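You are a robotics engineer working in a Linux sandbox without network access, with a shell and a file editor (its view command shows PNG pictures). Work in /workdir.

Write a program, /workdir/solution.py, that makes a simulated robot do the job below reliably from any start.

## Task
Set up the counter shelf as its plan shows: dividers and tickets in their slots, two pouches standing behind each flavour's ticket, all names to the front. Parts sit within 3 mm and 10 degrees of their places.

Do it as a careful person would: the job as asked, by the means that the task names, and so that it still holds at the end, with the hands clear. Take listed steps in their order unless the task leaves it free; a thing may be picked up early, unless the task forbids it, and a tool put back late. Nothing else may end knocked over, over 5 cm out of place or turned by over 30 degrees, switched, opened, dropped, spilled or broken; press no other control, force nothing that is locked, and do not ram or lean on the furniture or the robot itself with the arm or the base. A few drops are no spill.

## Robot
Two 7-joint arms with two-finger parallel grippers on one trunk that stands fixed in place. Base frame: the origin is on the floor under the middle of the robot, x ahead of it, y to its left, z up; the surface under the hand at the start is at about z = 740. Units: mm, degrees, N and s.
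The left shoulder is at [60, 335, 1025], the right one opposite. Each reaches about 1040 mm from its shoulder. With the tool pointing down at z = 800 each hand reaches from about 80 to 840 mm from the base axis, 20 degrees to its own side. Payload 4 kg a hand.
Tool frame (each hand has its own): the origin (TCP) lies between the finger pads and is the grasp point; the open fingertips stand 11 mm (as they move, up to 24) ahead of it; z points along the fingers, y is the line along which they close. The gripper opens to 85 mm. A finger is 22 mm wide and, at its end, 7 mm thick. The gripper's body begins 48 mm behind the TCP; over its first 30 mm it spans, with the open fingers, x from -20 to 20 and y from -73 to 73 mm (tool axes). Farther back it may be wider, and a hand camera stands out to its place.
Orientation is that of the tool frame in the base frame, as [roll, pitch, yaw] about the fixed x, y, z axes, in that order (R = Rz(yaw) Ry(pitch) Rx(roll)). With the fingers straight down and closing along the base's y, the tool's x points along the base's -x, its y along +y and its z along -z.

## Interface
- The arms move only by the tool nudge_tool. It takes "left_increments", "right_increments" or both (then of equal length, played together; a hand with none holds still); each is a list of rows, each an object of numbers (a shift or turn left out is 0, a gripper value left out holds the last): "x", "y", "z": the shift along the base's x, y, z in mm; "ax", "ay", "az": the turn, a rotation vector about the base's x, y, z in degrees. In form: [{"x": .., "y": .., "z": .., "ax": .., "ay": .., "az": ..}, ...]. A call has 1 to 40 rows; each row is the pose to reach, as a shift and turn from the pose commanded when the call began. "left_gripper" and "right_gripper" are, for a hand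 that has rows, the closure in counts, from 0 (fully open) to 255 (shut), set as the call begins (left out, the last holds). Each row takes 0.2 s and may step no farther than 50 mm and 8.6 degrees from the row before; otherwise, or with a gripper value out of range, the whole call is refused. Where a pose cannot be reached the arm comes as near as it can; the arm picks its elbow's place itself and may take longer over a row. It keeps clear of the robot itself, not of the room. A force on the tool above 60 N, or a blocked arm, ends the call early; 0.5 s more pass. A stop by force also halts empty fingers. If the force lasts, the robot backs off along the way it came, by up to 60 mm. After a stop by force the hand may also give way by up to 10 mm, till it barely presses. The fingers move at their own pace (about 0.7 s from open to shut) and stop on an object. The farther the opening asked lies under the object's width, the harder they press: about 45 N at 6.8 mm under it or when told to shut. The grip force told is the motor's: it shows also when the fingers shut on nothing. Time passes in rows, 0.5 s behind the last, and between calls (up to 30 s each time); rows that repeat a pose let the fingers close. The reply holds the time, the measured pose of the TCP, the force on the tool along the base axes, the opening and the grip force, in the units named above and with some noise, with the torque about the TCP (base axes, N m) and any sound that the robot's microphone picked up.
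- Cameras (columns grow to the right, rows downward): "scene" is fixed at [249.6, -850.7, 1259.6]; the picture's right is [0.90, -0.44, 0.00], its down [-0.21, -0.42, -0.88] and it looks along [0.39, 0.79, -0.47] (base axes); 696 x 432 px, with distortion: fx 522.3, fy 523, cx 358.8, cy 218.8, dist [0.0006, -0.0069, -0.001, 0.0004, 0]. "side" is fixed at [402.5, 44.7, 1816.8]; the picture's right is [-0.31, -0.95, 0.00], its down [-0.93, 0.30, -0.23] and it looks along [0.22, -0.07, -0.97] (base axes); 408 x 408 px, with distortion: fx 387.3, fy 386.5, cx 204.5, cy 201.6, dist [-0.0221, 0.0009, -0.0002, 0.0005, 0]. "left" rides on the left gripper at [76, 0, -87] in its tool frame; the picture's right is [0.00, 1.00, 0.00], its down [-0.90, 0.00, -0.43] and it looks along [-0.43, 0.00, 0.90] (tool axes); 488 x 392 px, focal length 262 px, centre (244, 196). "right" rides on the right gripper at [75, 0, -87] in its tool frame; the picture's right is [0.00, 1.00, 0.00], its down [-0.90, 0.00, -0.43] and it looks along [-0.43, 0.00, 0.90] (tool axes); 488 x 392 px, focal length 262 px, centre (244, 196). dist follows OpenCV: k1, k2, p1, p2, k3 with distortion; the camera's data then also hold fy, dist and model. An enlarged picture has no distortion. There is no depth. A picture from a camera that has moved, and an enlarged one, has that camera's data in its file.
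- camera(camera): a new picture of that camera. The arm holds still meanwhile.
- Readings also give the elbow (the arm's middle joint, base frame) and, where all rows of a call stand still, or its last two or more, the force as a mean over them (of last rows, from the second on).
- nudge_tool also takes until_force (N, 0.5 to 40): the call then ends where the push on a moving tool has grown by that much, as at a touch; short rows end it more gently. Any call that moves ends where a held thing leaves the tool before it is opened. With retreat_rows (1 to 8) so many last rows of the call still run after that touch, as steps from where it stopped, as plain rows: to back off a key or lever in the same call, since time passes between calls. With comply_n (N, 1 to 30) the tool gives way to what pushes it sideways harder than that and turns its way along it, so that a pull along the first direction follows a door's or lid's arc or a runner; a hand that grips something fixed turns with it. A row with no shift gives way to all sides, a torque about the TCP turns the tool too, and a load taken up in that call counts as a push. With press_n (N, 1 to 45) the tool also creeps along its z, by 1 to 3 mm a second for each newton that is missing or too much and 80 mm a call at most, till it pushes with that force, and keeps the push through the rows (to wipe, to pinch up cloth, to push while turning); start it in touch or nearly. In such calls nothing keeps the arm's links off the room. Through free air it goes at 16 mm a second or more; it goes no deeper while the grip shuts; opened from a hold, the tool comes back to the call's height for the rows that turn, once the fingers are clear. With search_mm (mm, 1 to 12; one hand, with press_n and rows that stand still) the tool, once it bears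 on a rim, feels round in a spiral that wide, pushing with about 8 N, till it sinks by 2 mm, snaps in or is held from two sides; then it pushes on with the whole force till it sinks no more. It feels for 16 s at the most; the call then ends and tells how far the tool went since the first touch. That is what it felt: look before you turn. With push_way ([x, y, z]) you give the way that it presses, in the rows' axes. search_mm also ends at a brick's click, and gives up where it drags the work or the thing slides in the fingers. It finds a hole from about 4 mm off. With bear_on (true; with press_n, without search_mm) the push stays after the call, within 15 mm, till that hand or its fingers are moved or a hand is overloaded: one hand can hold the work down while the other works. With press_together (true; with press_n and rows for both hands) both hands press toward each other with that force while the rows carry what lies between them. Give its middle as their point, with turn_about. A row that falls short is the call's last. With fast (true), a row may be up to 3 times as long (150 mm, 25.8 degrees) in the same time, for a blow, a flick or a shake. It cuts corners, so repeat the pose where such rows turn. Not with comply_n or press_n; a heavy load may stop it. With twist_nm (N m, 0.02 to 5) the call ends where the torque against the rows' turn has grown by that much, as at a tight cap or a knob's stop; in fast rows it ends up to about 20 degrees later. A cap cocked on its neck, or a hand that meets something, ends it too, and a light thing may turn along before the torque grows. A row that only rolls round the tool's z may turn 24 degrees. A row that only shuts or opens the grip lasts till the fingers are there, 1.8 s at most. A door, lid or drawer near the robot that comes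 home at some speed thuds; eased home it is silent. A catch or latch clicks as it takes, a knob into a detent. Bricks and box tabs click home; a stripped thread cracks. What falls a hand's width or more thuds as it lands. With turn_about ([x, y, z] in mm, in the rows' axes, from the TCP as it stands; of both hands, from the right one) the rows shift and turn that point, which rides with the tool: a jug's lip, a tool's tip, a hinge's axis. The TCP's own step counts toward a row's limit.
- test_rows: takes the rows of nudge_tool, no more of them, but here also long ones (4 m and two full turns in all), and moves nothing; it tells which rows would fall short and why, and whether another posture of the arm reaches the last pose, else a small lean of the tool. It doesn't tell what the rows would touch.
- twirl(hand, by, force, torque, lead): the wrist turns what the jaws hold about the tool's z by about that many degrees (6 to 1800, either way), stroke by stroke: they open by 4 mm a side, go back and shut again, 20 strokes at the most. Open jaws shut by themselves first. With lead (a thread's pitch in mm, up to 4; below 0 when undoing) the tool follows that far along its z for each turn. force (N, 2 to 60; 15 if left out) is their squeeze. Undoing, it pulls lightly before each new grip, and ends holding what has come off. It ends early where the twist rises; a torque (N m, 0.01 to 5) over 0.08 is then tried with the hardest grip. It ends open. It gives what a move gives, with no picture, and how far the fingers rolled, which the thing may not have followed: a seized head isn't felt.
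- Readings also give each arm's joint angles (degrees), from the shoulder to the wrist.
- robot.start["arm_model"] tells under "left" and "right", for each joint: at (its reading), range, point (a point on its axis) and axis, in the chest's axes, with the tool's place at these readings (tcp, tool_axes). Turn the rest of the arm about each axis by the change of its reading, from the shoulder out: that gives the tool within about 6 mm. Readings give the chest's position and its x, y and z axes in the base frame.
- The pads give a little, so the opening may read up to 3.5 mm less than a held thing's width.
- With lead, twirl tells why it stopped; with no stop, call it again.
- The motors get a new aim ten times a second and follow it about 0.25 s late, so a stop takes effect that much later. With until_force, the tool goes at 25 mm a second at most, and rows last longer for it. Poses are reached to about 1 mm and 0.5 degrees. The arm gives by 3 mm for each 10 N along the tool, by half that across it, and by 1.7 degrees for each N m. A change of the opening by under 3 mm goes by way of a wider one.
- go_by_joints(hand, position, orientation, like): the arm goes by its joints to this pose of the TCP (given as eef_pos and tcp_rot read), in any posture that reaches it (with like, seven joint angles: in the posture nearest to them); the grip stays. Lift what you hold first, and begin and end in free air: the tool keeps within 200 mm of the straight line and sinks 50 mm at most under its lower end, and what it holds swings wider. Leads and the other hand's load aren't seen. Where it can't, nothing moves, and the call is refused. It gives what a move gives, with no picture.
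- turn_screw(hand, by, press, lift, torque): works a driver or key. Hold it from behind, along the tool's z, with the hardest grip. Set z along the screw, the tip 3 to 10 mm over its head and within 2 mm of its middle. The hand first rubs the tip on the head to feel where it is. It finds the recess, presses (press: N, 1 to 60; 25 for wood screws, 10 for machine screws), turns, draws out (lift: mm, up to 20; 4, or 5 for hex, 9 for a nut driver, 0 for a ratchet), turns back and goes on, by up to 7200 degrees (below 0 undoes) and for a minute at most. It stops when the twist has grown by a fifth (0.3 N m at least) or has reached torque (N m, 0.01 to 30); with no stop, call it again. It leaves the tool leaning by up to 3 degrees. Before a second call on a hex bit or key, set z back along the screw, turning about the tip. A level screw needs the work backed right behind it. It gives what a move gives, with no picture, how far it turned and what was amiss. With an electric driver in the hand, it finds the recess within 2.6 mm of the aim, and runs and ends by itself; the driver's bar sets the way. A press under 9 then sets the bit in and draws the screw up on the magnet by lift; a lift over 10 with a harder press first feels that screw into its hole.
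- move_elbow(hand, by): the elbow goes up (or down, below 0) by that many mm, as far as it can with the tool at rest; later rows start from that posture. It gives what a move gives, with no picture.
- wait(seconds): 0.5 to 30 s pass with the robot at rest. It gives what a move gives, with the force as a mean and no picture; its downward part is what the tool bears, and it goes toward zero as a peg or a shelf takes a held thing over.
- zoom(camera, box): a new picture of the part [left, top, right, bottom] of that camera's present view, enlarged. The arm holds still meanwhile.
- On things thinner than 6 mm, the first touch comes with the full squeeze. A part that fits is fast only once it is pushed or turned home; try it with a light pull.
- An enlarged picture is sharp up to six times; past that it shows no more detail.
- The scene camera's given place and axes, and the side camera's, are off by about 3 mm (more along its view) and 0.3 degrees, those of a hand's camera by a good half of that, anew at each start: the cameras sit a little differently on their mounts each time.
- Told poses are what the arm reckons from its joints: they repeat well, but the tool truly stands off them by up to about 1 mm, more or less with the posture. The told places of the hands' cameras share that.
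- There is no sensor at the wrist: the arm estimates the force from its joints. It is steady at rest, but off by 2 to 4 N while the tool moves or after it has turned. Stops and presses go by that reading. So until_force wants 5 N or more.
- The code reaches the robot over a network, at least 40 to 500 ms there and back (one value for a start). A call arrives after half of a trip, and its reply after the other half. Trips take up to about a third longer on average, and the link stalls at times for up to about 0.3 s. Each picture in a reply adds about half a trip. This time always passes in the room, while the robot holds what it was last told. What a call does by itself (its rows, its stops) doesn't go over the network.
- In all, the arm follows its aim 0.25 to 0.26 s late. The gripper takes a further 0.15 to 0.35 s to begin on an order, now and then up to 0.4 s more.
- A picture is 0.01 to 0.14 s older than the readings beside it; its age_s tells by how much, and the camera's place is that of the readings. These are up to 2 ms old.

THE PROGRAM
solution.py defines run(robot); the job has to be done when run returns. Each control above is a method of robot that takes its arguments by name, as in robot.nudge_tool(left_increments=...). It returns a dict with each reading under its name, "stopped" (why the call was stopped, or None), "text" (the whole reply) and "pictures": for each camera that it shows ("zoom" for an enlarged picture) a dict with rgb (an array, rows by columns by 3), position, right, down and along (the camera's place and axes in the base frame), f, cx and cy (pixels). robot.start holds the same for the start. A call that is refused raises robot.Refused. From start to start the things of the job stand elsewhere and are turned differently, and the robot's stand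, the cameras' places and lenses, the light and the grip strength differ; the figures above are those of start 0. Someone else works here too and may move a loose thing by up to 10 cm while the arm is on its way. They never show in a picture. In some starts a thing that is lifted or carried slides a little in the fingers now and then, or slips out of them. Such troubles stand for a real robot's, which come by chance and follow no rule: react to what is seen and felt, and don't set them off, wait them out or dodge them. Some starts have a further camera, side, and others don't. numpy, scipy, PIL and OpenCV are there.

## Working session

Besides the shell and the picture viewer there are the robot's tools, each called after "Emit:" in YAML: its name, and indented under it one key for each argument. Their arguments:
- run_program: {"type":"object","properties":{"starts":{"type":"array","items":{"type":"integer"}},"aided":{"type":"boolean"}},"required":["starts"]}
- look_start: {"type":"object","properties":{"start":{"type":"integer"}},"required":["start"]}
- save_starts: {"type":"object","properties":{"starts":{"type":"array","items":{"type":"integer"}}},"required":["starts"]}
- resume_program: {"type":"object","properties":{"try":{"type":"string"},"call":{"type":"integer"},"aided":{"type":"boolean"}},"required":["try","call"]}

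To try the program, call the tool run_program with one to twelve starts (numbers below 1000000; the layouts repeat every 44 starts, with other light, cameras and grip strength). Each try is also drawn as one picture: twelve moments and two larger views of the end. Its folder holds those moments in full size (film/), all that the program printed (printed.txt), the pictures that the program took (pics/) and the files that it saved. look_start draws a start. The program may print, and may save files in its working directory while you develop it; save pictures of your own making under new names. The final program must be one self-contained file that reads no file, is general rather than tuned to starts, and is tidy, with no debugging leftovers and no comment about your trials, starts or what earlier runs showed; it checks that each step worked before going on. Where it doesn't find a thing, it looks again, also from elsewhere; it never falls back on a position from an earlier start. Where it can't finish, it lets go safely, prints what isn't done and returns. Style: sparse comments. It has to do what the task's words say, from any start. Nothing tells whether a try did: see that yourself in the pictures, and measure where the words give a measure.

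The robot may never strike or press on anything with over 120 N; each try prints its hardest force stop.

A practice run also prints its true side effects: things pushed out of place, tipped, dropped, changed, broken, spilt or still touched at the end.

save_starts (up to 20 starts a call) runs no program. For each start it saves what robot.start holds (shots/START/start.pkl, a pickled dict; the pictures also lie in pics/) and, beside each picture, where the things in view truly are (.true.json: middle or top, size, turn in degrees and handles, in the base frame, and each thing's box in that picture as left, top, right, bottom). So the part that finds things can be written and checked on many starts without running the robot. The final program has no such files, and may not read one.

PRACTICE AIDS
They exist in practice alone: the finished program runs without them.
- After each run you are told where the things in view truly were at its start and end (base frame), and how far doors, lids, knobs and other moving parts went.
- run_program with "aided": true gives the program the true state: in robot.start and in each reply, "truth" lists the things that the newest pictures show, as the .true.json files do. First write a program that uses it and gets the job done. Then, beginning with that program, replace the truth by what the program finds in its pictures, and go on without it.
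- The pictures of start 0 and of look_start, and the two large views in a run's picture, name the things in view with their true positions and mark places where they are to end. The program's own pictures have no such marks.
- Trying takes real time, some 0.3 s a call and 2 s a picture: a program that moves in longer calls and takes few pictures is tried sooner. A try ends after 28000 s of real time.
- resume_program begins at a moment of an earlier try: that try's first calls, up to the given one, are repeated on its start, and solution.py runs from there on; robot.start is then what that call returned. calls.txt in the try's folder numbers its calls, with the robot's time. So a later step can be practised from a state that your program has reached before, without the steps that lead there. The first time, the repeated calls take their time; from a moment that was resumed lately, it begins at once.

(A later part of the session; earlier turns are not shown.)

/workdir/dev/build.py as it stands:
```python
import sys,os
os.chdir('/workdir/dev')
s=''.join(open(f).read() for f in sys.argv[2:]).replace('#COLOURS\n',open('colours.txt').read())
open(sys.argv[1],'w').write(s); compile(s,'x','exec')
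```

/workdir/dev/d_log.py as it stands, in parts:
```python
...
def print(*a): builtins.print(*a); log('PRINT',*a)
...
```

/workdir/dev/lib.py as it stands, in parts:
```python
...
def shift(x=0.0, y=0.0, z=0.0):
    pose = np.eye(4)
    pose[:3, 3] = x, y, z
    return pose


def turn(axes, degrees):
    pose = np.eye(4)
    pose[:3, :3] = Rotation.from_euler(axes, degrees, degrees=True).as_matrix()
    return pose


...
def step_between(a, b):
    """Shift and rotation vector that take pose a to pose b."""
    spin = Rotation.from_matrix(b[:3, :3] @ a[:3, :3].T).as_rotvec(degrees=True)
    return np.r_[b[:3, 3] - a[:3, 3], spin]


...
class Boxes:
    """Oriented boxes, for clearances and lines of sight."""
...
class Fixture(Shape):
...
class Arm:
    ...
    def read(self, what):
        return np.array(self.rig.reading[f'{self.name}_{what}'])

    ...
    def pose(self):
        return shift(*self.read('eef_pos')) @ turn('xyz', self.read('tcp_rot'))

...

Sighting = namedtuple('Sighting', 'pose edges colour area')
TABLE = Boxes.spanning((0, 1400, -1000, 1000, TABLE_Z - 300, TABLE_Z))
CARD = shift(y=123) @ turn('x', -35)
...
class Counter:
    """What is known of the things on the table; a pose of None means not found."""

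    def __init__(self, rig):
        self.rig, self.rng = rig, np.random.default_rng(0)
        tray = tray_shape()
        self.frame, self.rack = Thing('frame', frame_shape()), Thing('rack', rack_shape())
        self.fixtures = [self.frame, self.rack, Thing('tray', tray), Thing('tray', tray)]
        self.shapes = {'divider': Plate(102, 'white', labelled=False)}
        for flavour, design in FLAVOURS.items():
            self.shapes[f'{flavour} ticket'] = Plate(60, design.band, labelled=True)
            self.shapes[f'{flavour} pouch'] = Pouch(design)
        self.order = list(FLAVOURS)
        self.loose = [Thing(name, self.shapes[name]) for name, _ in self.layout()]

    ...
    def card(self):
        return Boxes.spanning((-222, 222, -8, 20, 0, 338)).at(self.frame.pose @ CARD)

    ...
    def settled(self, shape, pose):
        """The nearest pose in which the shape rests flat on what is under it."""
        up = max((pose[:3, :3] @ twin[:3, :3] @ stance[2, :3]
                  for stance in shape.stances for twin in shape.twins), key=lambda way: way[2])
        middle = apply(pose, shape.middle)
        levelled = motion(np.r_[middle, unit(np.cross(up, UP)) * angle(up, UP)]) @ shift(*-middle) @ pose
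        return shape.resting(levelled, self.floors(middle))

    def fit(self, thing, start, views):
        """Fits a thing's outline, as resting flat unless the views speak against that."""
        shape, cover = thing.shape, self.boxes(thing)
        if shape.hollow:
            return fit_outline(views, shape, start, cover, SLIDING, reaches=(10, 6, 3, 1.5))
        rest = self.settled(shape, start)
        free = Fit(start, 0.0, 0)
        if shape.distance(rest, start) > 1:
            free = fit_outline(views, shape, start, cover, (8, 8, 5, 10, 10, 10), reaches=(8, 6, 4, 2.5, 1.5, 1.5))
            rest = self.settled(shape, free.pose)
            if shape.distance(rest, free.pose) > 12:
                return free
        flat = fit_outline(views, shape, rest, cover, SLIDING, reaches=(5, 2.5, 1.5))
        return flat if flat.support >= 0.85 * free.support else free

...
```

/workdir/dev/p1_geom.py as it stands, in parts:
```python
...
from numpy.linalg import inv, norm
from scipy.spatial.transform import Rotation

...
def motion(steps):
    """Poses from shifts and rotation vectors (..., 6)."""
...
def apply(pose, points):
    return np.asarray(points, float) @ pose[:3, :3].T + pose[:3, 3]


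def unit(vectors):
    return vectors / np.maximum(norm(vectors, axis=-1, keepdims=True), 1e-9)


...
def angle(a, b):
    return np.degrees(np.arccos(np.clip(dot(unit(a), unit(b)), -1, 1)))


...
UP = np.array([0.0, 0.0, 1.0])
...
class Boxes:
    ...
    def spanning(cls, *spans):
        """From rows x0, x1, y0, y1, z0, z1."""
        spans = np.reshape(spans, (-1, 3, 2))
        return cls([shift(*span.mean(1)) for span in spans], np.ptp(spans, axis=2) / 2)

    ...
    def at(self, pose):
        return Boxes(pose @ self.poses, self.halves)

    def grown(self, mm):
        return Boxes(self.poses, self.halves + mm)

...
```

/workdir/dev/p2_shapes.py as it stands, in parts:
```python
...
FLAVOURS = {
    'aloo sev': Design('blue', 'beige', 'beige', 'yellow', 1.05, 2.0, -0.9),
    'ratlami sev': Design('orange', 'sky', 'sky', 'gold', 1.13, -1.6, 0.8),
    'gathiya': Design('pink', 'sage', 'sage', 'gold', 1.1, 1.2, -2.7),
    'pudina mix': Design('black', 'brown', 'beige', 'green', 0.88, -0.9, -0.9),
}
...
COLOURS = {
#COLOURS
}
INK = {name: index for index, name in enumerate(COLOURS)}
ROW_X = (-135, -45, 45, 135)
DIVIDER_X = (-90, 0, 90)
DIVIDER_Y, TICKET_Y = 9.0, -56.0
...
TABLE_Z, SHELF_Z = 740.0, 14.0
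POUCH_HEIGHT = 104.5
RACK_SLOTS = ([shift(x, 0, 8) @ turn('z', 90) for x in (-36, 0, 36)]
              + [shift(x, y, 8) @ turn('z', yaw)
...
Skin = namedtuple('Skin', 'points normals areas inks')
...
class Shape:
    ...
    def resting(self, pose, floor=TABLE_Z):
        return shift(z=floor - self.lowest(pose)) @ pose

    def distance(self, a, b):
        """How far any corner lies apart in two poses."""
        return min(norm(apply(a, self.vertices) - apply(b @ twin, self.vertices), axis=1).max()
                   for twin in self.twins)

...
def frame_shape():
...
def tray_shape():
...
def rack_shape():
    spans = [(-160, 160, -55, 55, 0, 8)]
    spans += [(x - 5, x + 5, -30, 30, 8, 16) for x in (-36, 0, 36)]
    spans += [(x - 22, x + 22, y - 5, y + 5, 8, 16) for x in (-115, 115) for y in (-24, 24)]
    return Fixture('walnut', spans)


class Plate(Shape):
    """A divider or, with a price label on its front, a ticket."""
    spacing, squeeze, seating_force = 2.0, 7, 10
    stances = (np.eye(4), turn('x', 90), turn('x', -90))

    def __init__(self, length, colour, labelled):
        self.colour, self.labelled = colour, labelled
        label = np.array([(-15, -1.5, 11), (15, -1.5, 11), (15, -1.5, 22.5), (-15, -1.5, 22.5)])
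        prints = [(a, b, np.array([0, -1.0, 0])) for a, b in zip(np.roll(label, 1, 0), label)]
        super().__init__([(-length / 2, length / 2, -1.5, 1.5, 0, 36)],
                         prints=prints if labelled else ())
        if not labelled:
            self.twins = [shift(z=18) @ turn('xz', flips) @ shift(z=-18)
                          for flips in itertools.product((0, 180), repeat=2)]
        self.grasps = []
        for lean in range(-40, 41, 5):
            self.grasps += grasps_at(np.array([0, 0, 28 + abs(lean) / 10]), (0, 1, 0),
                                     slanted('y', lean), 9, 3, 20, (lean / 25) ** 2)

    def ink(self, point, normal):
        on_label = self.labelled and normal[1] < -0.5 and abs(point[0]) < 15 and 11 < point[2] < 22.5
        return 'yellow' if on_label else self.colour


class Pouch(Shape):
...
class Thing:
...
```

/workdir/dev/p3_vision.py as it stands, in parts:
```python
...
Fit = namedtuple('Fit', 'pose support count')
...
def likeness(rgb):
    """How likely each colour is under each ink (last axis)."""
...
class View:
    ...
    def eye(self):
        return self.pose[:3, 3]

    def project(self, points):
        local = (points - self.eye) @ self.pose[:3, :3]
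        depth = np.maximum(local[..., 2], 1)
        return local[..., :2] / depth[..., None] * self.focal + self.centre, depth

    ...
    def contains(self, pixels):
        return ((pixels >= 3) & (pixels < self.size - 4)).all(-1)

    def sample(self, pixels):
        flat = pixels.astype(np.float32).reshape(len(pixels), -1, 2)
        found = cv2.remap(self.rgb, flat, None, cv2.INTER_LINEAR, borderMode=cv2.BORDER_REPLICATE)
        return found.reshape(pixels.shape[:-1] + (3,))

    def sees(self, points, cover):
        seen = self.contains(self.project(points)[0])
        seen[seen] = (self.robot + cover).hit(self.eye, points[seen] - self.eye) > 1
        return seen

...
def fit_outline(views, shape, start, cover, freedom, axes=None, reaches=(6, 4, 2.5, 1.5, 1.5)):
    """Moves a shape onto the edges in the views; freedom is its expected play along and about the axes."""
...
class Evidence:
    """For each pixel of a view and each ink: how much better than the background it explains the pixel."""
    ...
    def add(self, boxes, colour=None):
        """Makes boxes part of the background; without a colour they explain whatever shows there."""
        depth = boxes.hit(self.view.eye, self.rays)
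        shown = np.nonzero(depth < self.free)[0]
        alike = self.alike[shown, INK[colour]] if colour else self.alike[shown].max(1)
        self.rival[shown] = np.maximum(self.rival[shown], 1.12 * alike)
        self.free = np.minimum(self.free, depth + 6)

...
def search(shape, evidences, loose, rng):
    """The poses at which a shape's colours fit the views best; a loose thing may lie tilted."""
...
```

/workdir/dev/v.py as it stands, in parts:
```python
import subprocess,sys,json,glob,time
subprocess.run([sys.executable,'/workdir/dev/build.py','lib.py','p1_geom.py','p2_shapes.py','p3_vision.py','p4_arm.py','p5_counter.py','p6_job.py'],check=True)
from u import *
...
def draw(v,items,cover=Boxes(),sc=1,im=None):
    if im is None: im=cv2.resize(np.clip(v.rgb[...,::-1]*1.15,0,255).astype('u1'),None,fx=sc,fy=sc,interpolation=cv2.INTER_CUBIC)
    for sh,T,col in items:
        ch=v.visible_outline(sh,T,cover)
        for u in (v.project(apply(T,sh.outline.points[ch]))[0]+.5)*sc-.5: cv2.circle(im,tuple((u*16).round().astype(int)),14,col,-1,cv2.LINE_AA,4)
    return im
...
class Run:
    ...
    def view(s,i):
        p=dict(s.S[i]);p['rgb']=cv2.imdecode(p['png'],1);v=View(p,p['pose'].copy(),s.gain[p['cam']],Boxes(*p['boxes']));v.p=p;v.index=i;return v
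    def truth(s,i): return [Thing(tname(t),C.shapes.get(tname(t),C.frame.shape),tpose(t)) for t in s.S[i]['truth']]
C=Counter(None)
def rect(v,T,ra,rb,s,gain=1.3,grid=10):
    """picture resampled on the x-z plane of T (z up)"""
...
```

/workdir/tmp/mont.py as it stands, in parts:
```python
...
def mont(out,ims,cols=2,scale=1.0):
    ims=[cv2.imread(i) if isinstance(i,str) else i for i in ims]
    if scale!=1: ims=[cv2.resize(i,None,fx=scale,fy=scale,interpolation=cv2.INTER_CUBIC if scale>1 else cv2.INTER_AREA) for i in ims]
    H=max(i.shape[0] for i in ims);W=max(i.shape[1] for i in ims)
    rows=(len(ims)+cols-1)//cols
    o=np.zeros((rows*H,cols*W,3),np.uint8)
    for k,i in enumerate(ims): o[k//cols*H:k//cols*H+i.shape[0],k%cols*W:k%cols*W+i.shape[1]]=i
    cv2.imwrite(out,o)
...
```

View /workdir/tmp/a.png

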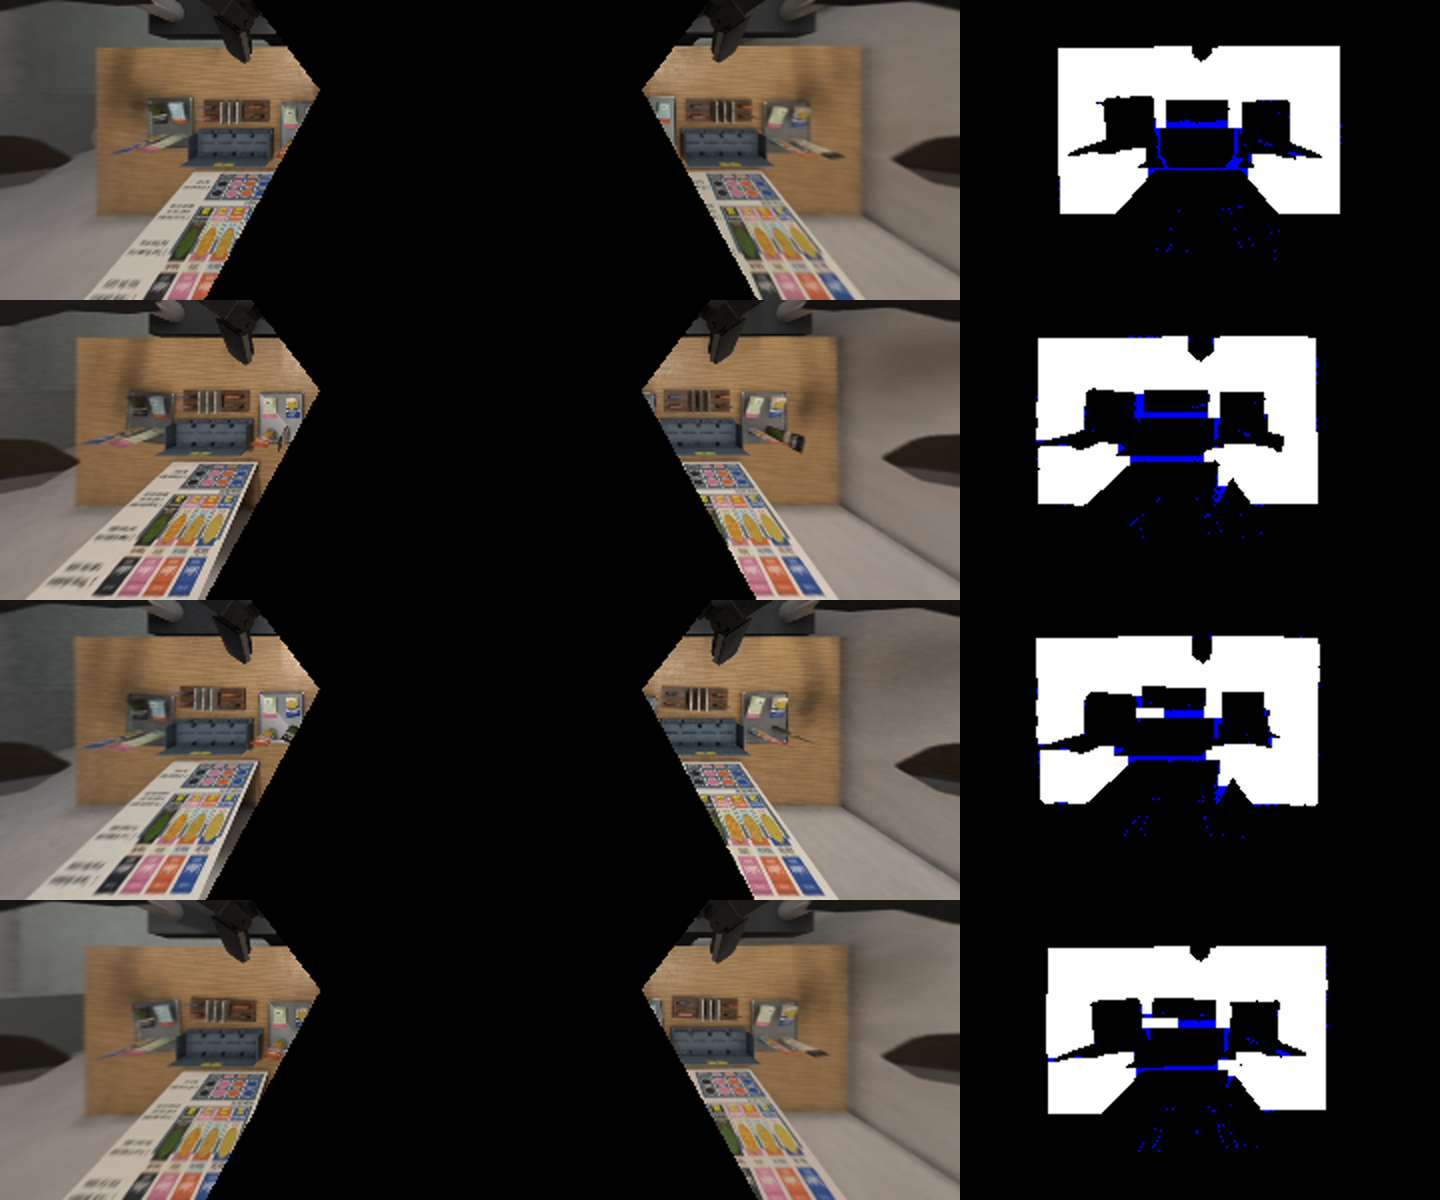

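```bash
cd /workdir/dev && cat > t11.py <<'E'
from v import *
ims=[]
for n in ('007','008_start3'):
    R=Run(n)
    for i in (2,3): ims.append(rect(R.view(i),R.frame@CARD,(-260,260),(-30,370),1.5,1.0,20))
mont('/workdir/tmp/a.png',ims,2)
E
python3 t11.py
```

```text
(no output)
```

View /workdir/tmp/a.png

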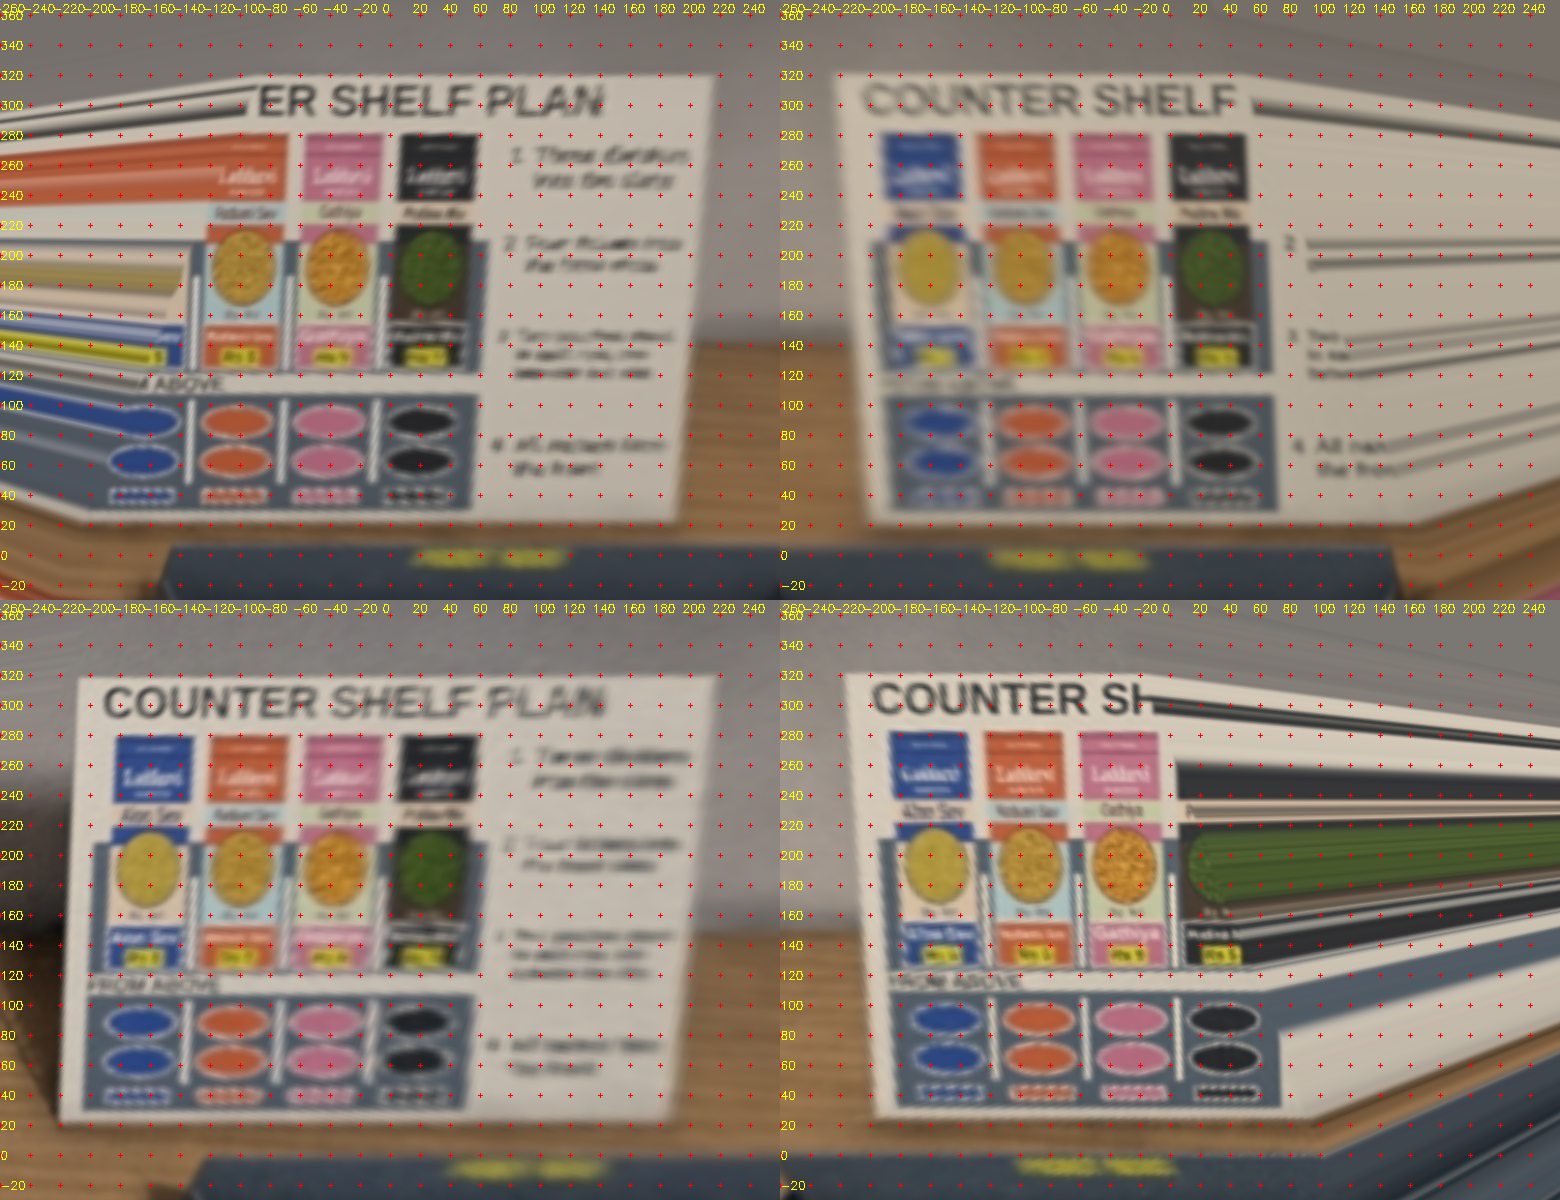

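```bash
cd /workdir/dev && cat > t11.py <<'E'
from v import *
ims=[]
sh=Fixture('white',[(-210,210,0,2,0,297)])
for n in ('007','008_start3','008_start1','008_start7'):
    R=Run(n);V=[R.view(i) for i in range(2,10)]
    f=fit_outline(V,sh,R.frame@shift(y=143,z=5)@turn('x',-30),Boxes(),(20,20,20,10,10,10),reaches=(20,12,8,4,2))
    r=inv(R.frame)@f.pose;print(n,f.support,step_between(np.eye(4),r))
    if len(ims)<2:
        for i in (2,3): ims.append(rect(R.view(i),f.pose,(-230,230),(-20,320),1.5,1.0,20))
mont('/workdir/tmp/a.png',ims,2)
E
python3 t11.py
```

```text
007 0.9138957322219455 [ -3.63 147.6    6.18 -29.65   0.22   0.39]
008_start3 0.8869306747448402 [ -1.36 149.94   5.02 -29.91   0.06  -0.06]
008_start1 0.8744403198939069 [  0.61 151.57   4.92 -29.42  -0.12   0.21]
008_start7 0.6859752904641278 [ -1.69 141.96   3.17 -29.86   0.26   0.47]
```

View /workdir/tmp/a.png

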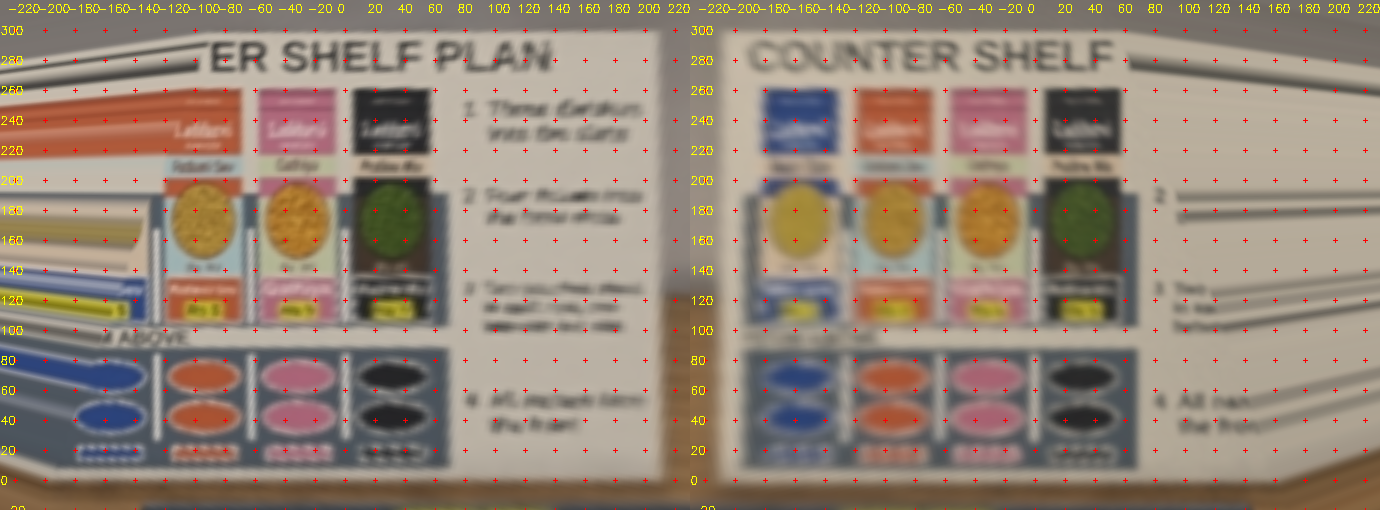

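```bash
cd /workdir/dev && cp -r /workdir/dev /workdir/dev_old1 && cat > p5_counter.py <<'E'


# ---------------------------------------------------------------- the counter

SLIDING = (10, 10, 0.01, 0.01, 0.01, 10)
TUMBLING = (8, 8, 5, 10, 10, 10)
PLAN_COLUMNS = (-160, -95, -32, 31)


class Sighting(namedtuple('Sighting', 'pose edges colour area')):
    """A fitted pose, how well edges and colours bear it out, and the share of the skin in view."""

    @property
    def merit(self):
        return self.edges + self.colour / 2


class Counter:
    """What is known of the things on the table; a pose of None means not found."""

    def __init__(self):
        self.rng = np.random.default_rng(0)
        self.table = self.front = None
        tray = tray_shape()
        self.card = Thing('plan', Fixture('white', [(-210, 210, 0, 2, 0, 297)]))
        self.frame, self.rack = Thing('frame', frame_shape()), Thing('rack', rack_shape())
        self.fixtures = [self.frame, self.rack, Thing('tray', tray), Thing('tray', tray)]
        self.shapes = {'divider': Plate(102, 'white', labelled=False)}
        for flavour, design in FLAVOURS.items():
            self.shapes[f'{flavour} ticket'] = Plate(60, design.band, labelled=True)
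            self.shapes[f'{flavour} pouch'] = Pouch(design)
        self.order = list(FLAVOURS)
        self.loose = [Thing(name, self.shapes[name]) for name, _ in self.layout()]

    def layout(self):
        rows = list(zip(ROW_X, self.order))
        return ([('divider', shift(x, DIVIDER_Y, SHELF_Z) @ turn('z', 90)) for x in DIVIDER_X]
                + [(f'{flavour} ticket', shift(x, TICKET_Y, SHELF_Z)) for x, flavour in rows]
                + [(f'{flavour} pouch', shift(x, y, SHELF_Z))
                   for y in (BACK_CELL_Y, FRONT_CELL_Y) for x, flavour in rows])

    def places(self):
        return [Thing(name, self.shapes[name], self.frame.pose @ pose) for name, pose in self.layout()]

    def known(self, without=None):
        return [thing for thing in self.fixtures + self.loose
                if thing.pose is not None and thing is not without]

    def missing(self):
        return [thing for thing in self.fixtures + self.loose if thing.pose is None]

    def boxes(self, without=None):
        return sum((thing.boxes() for thing in self.known(without)), Boxes())

    def obstacles(self, without=None):
        depth, length, _ = self.table.halves[0]
        wall = Boxes.spanning((-length - 200, -length - 30, -500, 2 * depth, -100, 1000)).at(self.front)
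        return self.boxes(without) + self.card.boxes().grown(8) + wall + self.table

    def floor(self, point):
        """The height of the flat surface under a point."""
        for fixture in self.fixtures:
            half = fixture.shape.boxes.halves[0]
            if fixture.pose is not None and (abs(apply(inv(fixture.pose), point)) < half)[:2].all():
                return TABLE_Z + 2 * half[2]
        return TABLE_Z

    def settled(self, shape, pose):
        """The nearest pose in which the shape rests flat on what is under it."""
        up = max((pose[:3, :3] @ stance[2, :3] for stance in shape.stances), key=lambda way: way[2])
        middle = apply(pose, shape.middle)
        levelled = motion(np.r_[middle, unit(np.cross(up, UP)) * angle(up, UP)]) @ shift(*-middle) @ pose
        return shape.resting(levelled, self.floor(middle))

    def find_table(self, views):
        """Finds the table, the middle of its front edge and the plan card that stands on it."""
        grid = np.moveaxis(np.mgrid[0:1500:8, -1200:1200:8, TABLE_Z:TABLE_Z + 1][..., 0], 0, -1)
        wooden = np.zeros(grid.shape[:2], np.uint8)
        for view in views:
            pixels = view.project(grid)[0]
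            wooden |= view.contains(pixels) & (likeness(view.sample(pixels)).argmax(-1) == INK['wood'])
        points = grid[cv2.morphologyEx(wooden, cv2.MORPH_OPEN, np.ones((7, 7))) > 0]
        if len(points) < 3000:
            return False
        (x0, y0, _), (x1, y1, _) = np.percentile(points, (0.3, 99.7), axis=0)
        self.table = Boxes.spanning((x0, x1, y0, y1, TABLE_Z - 30, TABLE_Z))
        self.front = shift(x0, (y0 + y1) / 2, TABLE_Z) @ turn('z', -90)
        fits = [fit_outline(views, self.card.shape, self.front @ shift(x, y, 5) @ turn('x', -30),
                            Boxes(), (40, 40, 0.5, 0.2, 0.2, 5), reaches=(25, 15, 8, 4, 2))
                for x in range(-100, 101, 50) for y in range(500, 751, 40)]
        best = max(fits, key=lambda fit: fit.support)
        self.card.pose = best.pose
        return best.support > 0.4

    def read_plan(self, views):
        """Reads the order of the flavours from the colours of the plan's columns."""
        patch = np.array([(x, 0, z) for x in (-10, 0, 10) for z in (42, 69, 245, 255)])
        bands = [INK[design.band] for design in FLAVOURS.values()]
        votes = np.zeros((len(PLAN_COLUMNS), len(COLOURS)))
        for view, (column, x) in itertools.product(views, enumerate(PLAN_COLUMNS)):
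            points = apply(self.card.pose, patch + (x, 0, 0))
            inks = likeness(view.sample(view.project(points)[0])).argmax(-1)
            np.add.at(votes[column], inks, view.sees(points, Boxes()))
        self.order = [list(FLAVOURS)[k] for k in linear_sum_assignment(-votes[:, bands])[1]]

    def fit(self, thing, start, views, cover):
        """Fits a thing's outline, as resting flat unless the views speak against that."""
        shape = thing.shape
        if shape.hollow:
            return fit_outline(views, shape, start, cover, SLIDING, reaches=(10, 6, 3, 1.5))
        rest = self.settled(shape, start)
        free = Fit(start, 0.0, 0)
        if shape.distance(rest, start) > 1:
            free = fit_outline(views, shape, start, cover, TUMBLING, reaches=(8, 6, 4, 2.5, 1.5, 1.5))
            rest = self.settled(shape, free.pose)
            if shape.distance(rest, free.pose) > 12:
                return free
        flat = fit_outline(views, shape, rest, cover, SLIDING, reaches=(5, 2.5, 1.5))
        return flat if flat.support >= 0.85 * free.support else free

    def anchor(self, view):
        """Corrects a view's pose by where it shows the frame; tells whether it could."""
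        frame = self.frame
        fit = fit_outline([view], frame.shape, frame.pose, self.boxes(frame),
                          (1, 1, 1, 0.2, 0.2, 0.2), view.pose, (4, 2, 1.5))
        if fit.count < 60 or fit.support < 0.25:
            return False
        view.pose = frame.pose @ inv(fit.pose) @ view.pose
        return True

    def judge(self, thing, start, evidences):
        skin, cover = thing.shape.skin, self.boxes(thing)
        fit = self.fit(thing, start, [evidence.view for evidence in evidences], cover)
        total = 0
        for evidence in evidences:
            seen = evidence.view.sees(apply(fit.pose, skin.points), cover)
            if seen.any():
                total = total + evidence.score(Skin(*(part[seen] for part in skin)), fit.pose[None])[:, 0]
        score, area = total + np.zeros(2)
        return Sighting(fit.pose, fit.support, score / (area + 1), area / skin.areas.sum())

    def sightings(self, thing, evidences):
        shape = thing.shape
        starts = list(search(shape, evidences, not shape.hollow, self.rng))
        if shape.hollow:
            starts = [start @ turn('z', yaw) for start in starts[:3] for yaw in (0, 90, 180, 270)]
            starts = [start for start in starts if start[0, 1] > 0.5]
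        elif self.frame.pose is not None:
            starts += [place.pose for place in self.places() if place.shape is shape]
        if isinstance(shape, Plate) and self.rack.pose is not None:
            slots = self.rack.pose @ shape.slots
            scores = sum(evidence.score(shape.skin, slots)[0] for evidence in evidences)
            starts += list(slots[np.argsort(-scores)[:2]])
        return [self.judge(thing, start, evidences) for start in starts]
E
python3 - <<'E'
s=open('p1_geom.py').read()
s=s.replace("from scipy.spatial","from scipy.optimize import linear_sum_assignment\nfrom scipy.spatial");open('p1_geom.py','w').write(s)
s=open('p2_shapes.py').read()
a=s.index("RACK_SLOTS =");b=s.index("\nGrasp =")
s=s[:a]+s[b:]
s=s.replace("""    stances = (np.eye(4), turn('x', 90), turn('x', -90))
""","""    stances = [turn('x', 90), turn('x', -90)] + [turn('y', roll) for roll in (0, 90, 180, 270)]
""")
s=s.replace("""        self.grasps = []
        for lean in range(-40, 41, 5):""","""        rails = ([shift(x, y, 8) for x in (-115, 115) for y in (-24, 24)] if labelled
                 else [shift(x, 0, 8) @ turn('z', 90) for x in (-36, 0, 36)])
        self.slots = np.array([rail @ turn('z', yaw) for rail in rails for yaw in (0, 180)])
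        self.grasps = []
        for lean in range(-40, 41, 5):""")
open('p2_shapes.py','w').write(s)
s=open('v.py').read().replace("C=Counter(None)","C=Counter()");open('v.py','w').write(s)
E
cat > t8.py <<'E'
from v import *
def err(t,pose,th):
    c=[x for x in th if x.name==t.name]
    return min(t.shape.distance(pose,x.pose) for x in c) if c else -1
ims=[]
for n in sys.argv[1:]:
    R=Run(n);c=Counter();th=R.truth(2)+R.truth(3)+R.truth(4)+R.truth(7)+[Thing('rack',None,R.S[20]['known'][1][1])]
    V=[R.view(i) for i in range(2,10)]
    t0=time.time();print(c.find_table(V[:2]),step_between(R.frame,c.card.pose),time.time()-t0);c.read_plan(V);print(c.order)
    E=[Evidence(v,c.table) for v in V]
    for e in E: e.add(c.card.boxes().grown(4))
    for t in c.fixtures+c.loose[:6:-1]+c.loose[:7]:
        t0=time.time();S=c.sightings(t,E[:2] if t is c.frame else E[2:]);b=max(S,key=lambda s:s.merit*min(1,s.area/.3));t.pose=b.pose
        for e in E:
            e.add(t.boxes(),t.shape.colour if t.shape.hollow else None)
        print('%-18s %.1fs err %4.1f'%(t.name,time.time()-t0,err(t,b.pose,th)),' | '.join('%3.0f %.2f %.2f %.1f'%(err(t,s.pose,th),*s[1:]) for s in sorted(S,key=lambda s:-s.merit)[:6]))
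    ims+=[draw(v,[(t.shape,t.pose,(0,255,0)) for t in c.known()]) for v in (V[2],V[5],V[6])]
mont('/workdir/tmp/a.png',ims,3)
E
python3 t8.py 007 008_start7
```

```text
True [147.     3.89   5.11  -0.07  30.     0.25] 1.7101082801818848
['aloo sev', 'ratlami sev', 'gathiya', 'pudina mix']
frame              0.9s err 23.5  23 0.34 0.72 0.6 |  35 0.30 0.67 0.6 |  57 0.22 0.56 0.6
rack               1.1s err 10.9  11 0.35 0.15 1.2 |  20 0.26 0.09 1.2 |  21 0.24 0.10 1.2
tray               0.8s err -1.0  -1 0.28 -0.00 1.0 |  -1 0.18 -0.04 1.0 |  -1 0.17 -0.05 1.0 |  -1 0.14 -0.06 1.0
tray               1.0s err -1.0  -1 0.66 0.06 0.9 |  -1 0.16 -0.11 0.9 |  -1 0.16 -0.12 0.9 |  -1 0.12 -0.14 0.9 |  -1 0.11 -0.14 0.9
pudina mix pouch   1.6s err  6.7   7 0.70 0.71 0.7 |   4 0.57 0.63 0.7 |   4 0.56 0.63 0.7 |   4 0.56 0.63 0.7 |   5 0.56 0.61 0.7 |  19 0.47 0.49 0.7
gathiya pouch      2.2s err  4.7   5 0.73 0.85 1.0 |   5 0.73 0.85 1.0 |   5 0.73 0.85 1.0 |   5 0.73 0.85 1.0 |   5 0.73 0.85 1.0 |   5 0.73 0.85 1.0
ratlami sev pouch  1.7s err  3.9   4 0.76 0.83 1.0 |   4 0.76 0.83 1.0 |   4 0.76 0.83 1.0 |   4 0.76 0.83 1.0 |   4 0.76 0.83 1.0 |   4 0.76 0.83 1.0
aloo sev pouch     1.8s err  1.7   2 0.69 0.67 0.7 |   2 0.69 0.67 0.7 |   2 0.69 0.67 0.7 |   2 0.69 0.67 0.7 |   2 0.69 0.67 0.7 |   2 0.69 0.67 0.7
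pudina mix pouch   1.7s err  3.8   4 0.74 0.50 0.7 |   4 0.74 0.50 0.7 | 464 0.38 0.30 0.8 | 445 0.35 0.28 0.8 | 451 0.36 0.24 0.9 | 445 0.32 0.30 0.9
gathiya pouch      1.6s err  4.7   5 0.79 0.85 0.6 |   5 0.79 0.84 0.6 |   5 0.79 0.85 0.6 |   5 0.79 0.84 0.6 |   5 0.79 0.85 0.6 |  25 0.50 0.63 0.5
ratlami sev pouch  1.5s err  2.8   3 0.60 0.40 0.6 |   3 0.60 0.40 0.6 |   3 0.60 0.40 0.6 |   3 0.60 0.40 0.6 |   3 0.60 0.41 0.6 |   3 0.60 0.40 0.6
aloo sev pouch     1.5s err  5.3   5 0.75 0.58 0.5 |   5 0.75 0.59 0.5 |   5 0.75 0.59 0.5 |   5 0.75 0.58 0.5 | 330 0.06 0.41 0.2 | 323 0.04 0.42 0.2
divider            1.5s err 29.2  29 0.71 0.84 0.9 |  29 0.71 0.83 0.9 |  30 0.70 0.83 0.9 |  29 0.70 0.83 0.9 |  31 0.70 0.83 0.9 |   4 0.68 0.35 0.9
divider            1.5s err 30.5  31 0.76 0.49 0.8 |  35 0.67 0.66 0.5 |  31 0.75 0.48 0.8 |  35 0.65 0.67 0.7 |  43 0.68 0.56 0.7 |  34 0.64 0.62 0.7
divider            1.1s err  6.5   6 0.67 -0.11 0.9 |   6 0.67 -0.11 0.9 | 245 0.16 0.28 0.1 | 228 0.38 -0.33 0.4 | 247 0.11 0.19 0.1 | 229 0.32 -0.33 0.5
aloo sev ticket    1.6s err 67.5  68 0.77 0.24 0.4 |  37 0.77 0.23 0.4 |  37 0.75 0.22 0.4 |  36 0.74 0.19 0.4 |  87 0.65 0.09 0.4 |  87 0.65 0.09 0.4
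ratlami sev ticket 1.6s err 15.0  28 0.70 0.74 0.2 |  15 0.76 0.53 0.3 |  68 0.73 0.58 0.3 |  64 0.78 0.47 0.4 |   4 0.78 0.47 0.4 |  16 0.75 0.52 0.3
gathiya ticket     1.6s err 74.7  75 0.80 0.47 0.5 |  75 0.80 0.47 0.5 |  66 0.80 0.43 0.5 |  37 0.80 0.43 0.5 |  66 0.80 0.43 0.5 |  37 0.80 0.43 0.5
pudina mix ticket  1.5s err 358.4 358 0.67 0.38 0.6 | 352 0.57 0.51 0.4 | 352 0.57 0.51 0.4 | 364 0.61 0.34 0.6 |   3 0.75 -0.11 0.5 | 371 0.52 0.22 0.8
True [141.84   1.37   4.9   -0.14  30.     0.48] 1.8562605381011963
['aloo sev', 'ratlami sev', 'gathiya', 'pudina mix']
frame              0.7s err 25.7  26 0.32 0.72 0.6 |  23 0.31 0.71 0.6 |  28 0.21 0.67 0.6
rack               1.2s err 42.1  42 0.16 -0.08 1.2 | 166 0.08 -0.90 0.5 | 167 0.08 -0.92 0.5
tray               0.9s err -1.0  -1 0.69 0.18 0.9 |  -1 0.69 0.18 0.9 |  -1 0.68 0.19 0.9
tray               0.9s err -1.0  -1 0.52 0.08 0.9 |  -1 0.52 0.07 0.9 |  -1 0.36 0.06 0.9
pudina mix pouch   1.4s err 481.3 481 0.48 0.48 0.9 | 487 0.38 0.38 1.0 | 487 0.38 0.38 1.0 | 487 0.39 0.35 1.0 | 426 0.35 0.35 1.1 | 426 0.35 0.34 1.1
gathiya pouch      1.9s err  5.2   5 0.67 0.77 0.6 |   4 0.57 0.63 1.0 |   4 0.57 0.63 1.0 |   4 0.57 0.63 1.0 |   4 0.57 0.63 1.0 |   4 0.57 0.63 1.0
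ratlami sev pouch  1.7s err  6.3   6 0.60 0.48 1.0 |   6 0.60 0.48 1.0 |   6 0.60 0.48 1.0 |   6 0.60 0.48 1.0 |   6 0.60 0.48 1.0 |   6 0.60 0.48 1.0
aloo sev pouch     1.8s err  2.0   2 0.60 0.43 0.7 |   2 0.59 0.43 0.7 | 422 0.29 0.32 0.7 | 427 0.29 0.29 0.7 | 447 0.30 0.25 0.7 | 426 0.27 0.28 0.7
pudina mix pouch   1.4s err 12.5  12 0.47 0.49 0.8 |  33 0.39 0.42 0.7 |  22 0.37 0.45 0.7 |  34 0.38 0.39 0.7 |  35 0.37 0.39 0.7 |  35 0.37 0.39 0.7
gathiya pouch      1.7s err  4.3   4 0.57 0.64 1.0 |   4 0.57 0.63 1.0 |   4 0.57 0.63 1.0 |   4 0.57 0.63 1.0 |   4 0.57 0.63 1.0 |   4 0.57 0.63 1.0
ratlami sev pouch  1.8s err  6.3   6 0.40 0.18 0.5 |   4 0.36 0.13 0.6 | 352 0.29 0.00 0.0 | 351 0.28 0.00 0.0 | 351 0.26 0.00 0.0 | 322 0.31 -0.57 0.0
aloo sev pouch     1.2s err 456.9 457 0.34 0.47 0.5 | 457 0.34 0.46 0.6 | 440 0.32 0.23 0.7 | 419 0.28 0.21 0.7 | 439 0.30 0.17 0.7 | 430 0.28 0.18 0.8
divider            1.3s err 20.6  21 0.74 0.35 0.6 |  26 0.76 0.30 0.7 |  28 0.78 0.25 0.7 |  21 0.72 0.35 0.7 |  23 0.70 0.36 0.6 |  22 0.65 0.27 0.7
divider            1.3s err 241.9 271 0.22 0.07 0.2 | 275 0.19 0.05 0.2 | 242 0.37 -0.36 0.4 | 264 0.15 -0.06 0.2 | 271 0.12 -0.02 0.2 | 275 0.07 -0.08 0.2
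divider            1.2s err 360.7 361 0.56 0.04 0.3 | 375 0.42 0.10 0.2 | 355 0.40 0.01 0.2 | 486 0.00 0.15 0.0 | 325 0.29 -0.80 0.0 | 319 0.27 -0.84 0.0
aloo sev ticket    1.3s err 349.1 349 0.50 0.60 0.3 | 349 0.48 0.59 0.3 | 391 0.49 0.54 0.3 | 350 0.47 0.56 0.3 | 347 0.47 0.53 0.3 | 395 0.44 0.56 0.4
ratlami sev ticket 1.3s err 25.5  25 0.62 0.28 0.4 |  22 0.57 0.24 0.3 |   9 0.63 0.11 0.4 |  81 0.57 0.23 0.3 |  10 0.62 0.11 0.4 |  49 0.47 0.29 0.4
gathiya ticket     1.6s err 45.2  45 0.78 0.32 0.4 |  45 0.78 0.29 0.4 |  65 0.65 0.32 0.6 |  37 0.65 0.31 0.6 |  37 0.66 0.28 0.6 |  65 0.63 0.33 0.6
pudina mix ticket  1.3s err 353.9 354 0.44 0.35 0.8 | 350 0.46 0.31 0.7 | 353 0.43 0.37 0.8 | 351 0.45 0.32 0.7 | 355 0.41 0.34 0.8 | 347 0.47 0.23 0.9
```

View /workdir/tmp/a.png

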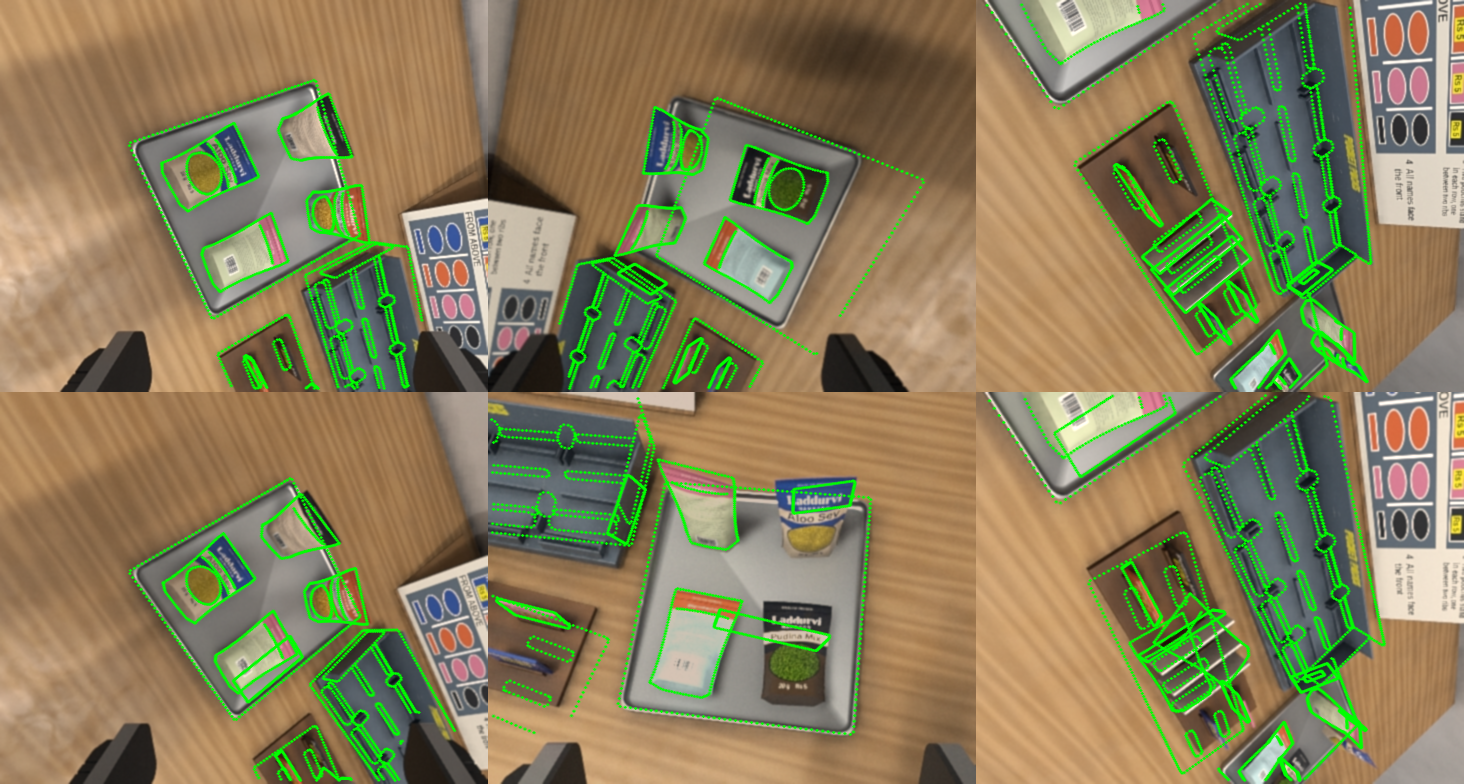

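```bash
cd /workdir/dev && cat > t12.py <<'E'
from v import *
ims=[]
n=sys.argv[1]
R=Run(n);c=Counter();th=R.truth(2)
V=[R.view(i) for i in range(2,10)]
c.find_table(V[:2])
E=[Evidence(v,c.table) for v in V]
for t in th:
    print('%-18s'%t.name,t.middle().round(),' '.join('%5.2f/%.2f'%(s[0,0]/(s[1,0]+1),s[1,0]/t.shape.skin.areas.sum()) for s in [e.score(t.shape.skin,t.pose[None]) for e in E]))
pal=np.array([[np.exp(l+(2*r+y)/3),np.exp(l+(y-r)/3),np.exp(l-(r+2*y)/3)] for l,r,y,*_ in COLOURS.values()])-12
for e in E[2:6]:
    ims+=[draw(e.view,[]),cv2.resize((pal[e.alike.argmax(1)]*(e.free>150)[:,None]).reshape(-1,e.columns,3)[...,::-1].clip(0,255).astype('u1'),None,fx=2,fy=2,interpolation=0)]
mont('/workdir/tmp/a.png',ims,4)
E
python3 t12.py 008_start7
```

```text
frame              [698. -70. 777.]  0.67/0.28  0.81/0.29  0.59/0.16  0.90/0.07  0.83/0.07  0.59/0.13  0.70/0.29  0.73/0.29
divider            [542. -46. 766.]  0.33/0.33  0.50/0.30 -0.44/0.01  0.64/0.33  0.56/0.11  0.00/0.00  0.45/0.32  0.68/0.34
divider            [541. -82. 766.]  0.78/0.34  0.46/0.28  0.00/0.00  0.64/0.18  0.57/0.30  0.00/0.00  0.59/0.33  0.52/0.33
divider            [ 539. -118.  766.]  0.86/0.35  0.60/0.26  0.00/0.00  0.88/0.02  0.75/0.35  0.00/0.00  0.89/0.35  0.61/0.32
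aloo sev ticket    [ 511. -196.  766.] -0.20/0.12  0.04/0.13  0.00/0.00  0.00/0.00  0.34/0.11 -0.12/0.09  0.07/0.11 -0.17/0.10
aloo sev pouch     [579. 312. 755.]  0.80/0.26  0.19/0.24  0.73/0.39  0.17/0.23  0.00/0.00  0.00/0.00  0.00/0.00 -0.19/0.12
aloo sev pouch     [ 697. -443.  796.]  0.09/0.15  0.00/0.00  0.00/0.00  0.00/0.00  0.30/0.14  0.16/0.27  0.26/0.14  0.00/0.00
ratlami sev ticket [522.  34. 766.]  0.53/0.15  0.16/0.11  0.45/0.09 -0.43/0.09  0.00/0.00  0.00/0.00  0.53/0.13 -0.18/0.09
ratlami sev pouch  [ 571. -355.  755.]  0.80/0.24  0.93/0.05  0.00/0.00  0.00/0.00  0.84/0.25  0.18/0.37  0.79/0.23  0.30/0.09
ratlami sev pouch  [698. 204. 797.]  0.50/0.27 -0.24/0.18  0.54/0.26 -0.37/0.16  0.00/0.00  0.00/0.00  0.00/0.00 -0.28/0.16
gathiya ticket     [ 559. -198.  766.]  0.30/0.15  0.23/0.17  0.00/0.00  0.00/0.00  0.56/0.14 -0.03/0.14  0.35/0.14  0.04/0.14
gathiya pouch      [579. 201. 754.]  0.92/0.36  0.48/0.26  0.95/0.37  0.49/0.24  0.00/0.00  0.00/0.00  0.77/0.15  0.32/0.24
gathiya pouch      [ 688. -343.  796.]  0.70/0.22  0.00/0.00  0.00/0.00  0.00/0.00  0.81/0.21  0.50/0.24  0.70/0.21  0.00/0.00
pudina mix ticket  [570.  32. 766.] -0.19/0.18 -0.81/0.15  0.00/0.17 -0.62/0.12  0.00/0.00  0.00/0.00  0.04/0.17 -0.73/0.12
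pudina mix pouch   [ 580. -452.  755.]  0.38/0.23  0.00/0.00  0.00/0.00  0.00/0.00  0.37/0.23  0.22/0.40  0.16/0.12  0.00/0.00
pudina mix pouch   [697. 307. 796.]  0.00/0.00  0.43/0.22  0.89/0.27  0.29/0.21  0.00/0.00  0.00/0.00  0.00/0.00  0.34/0.21
```

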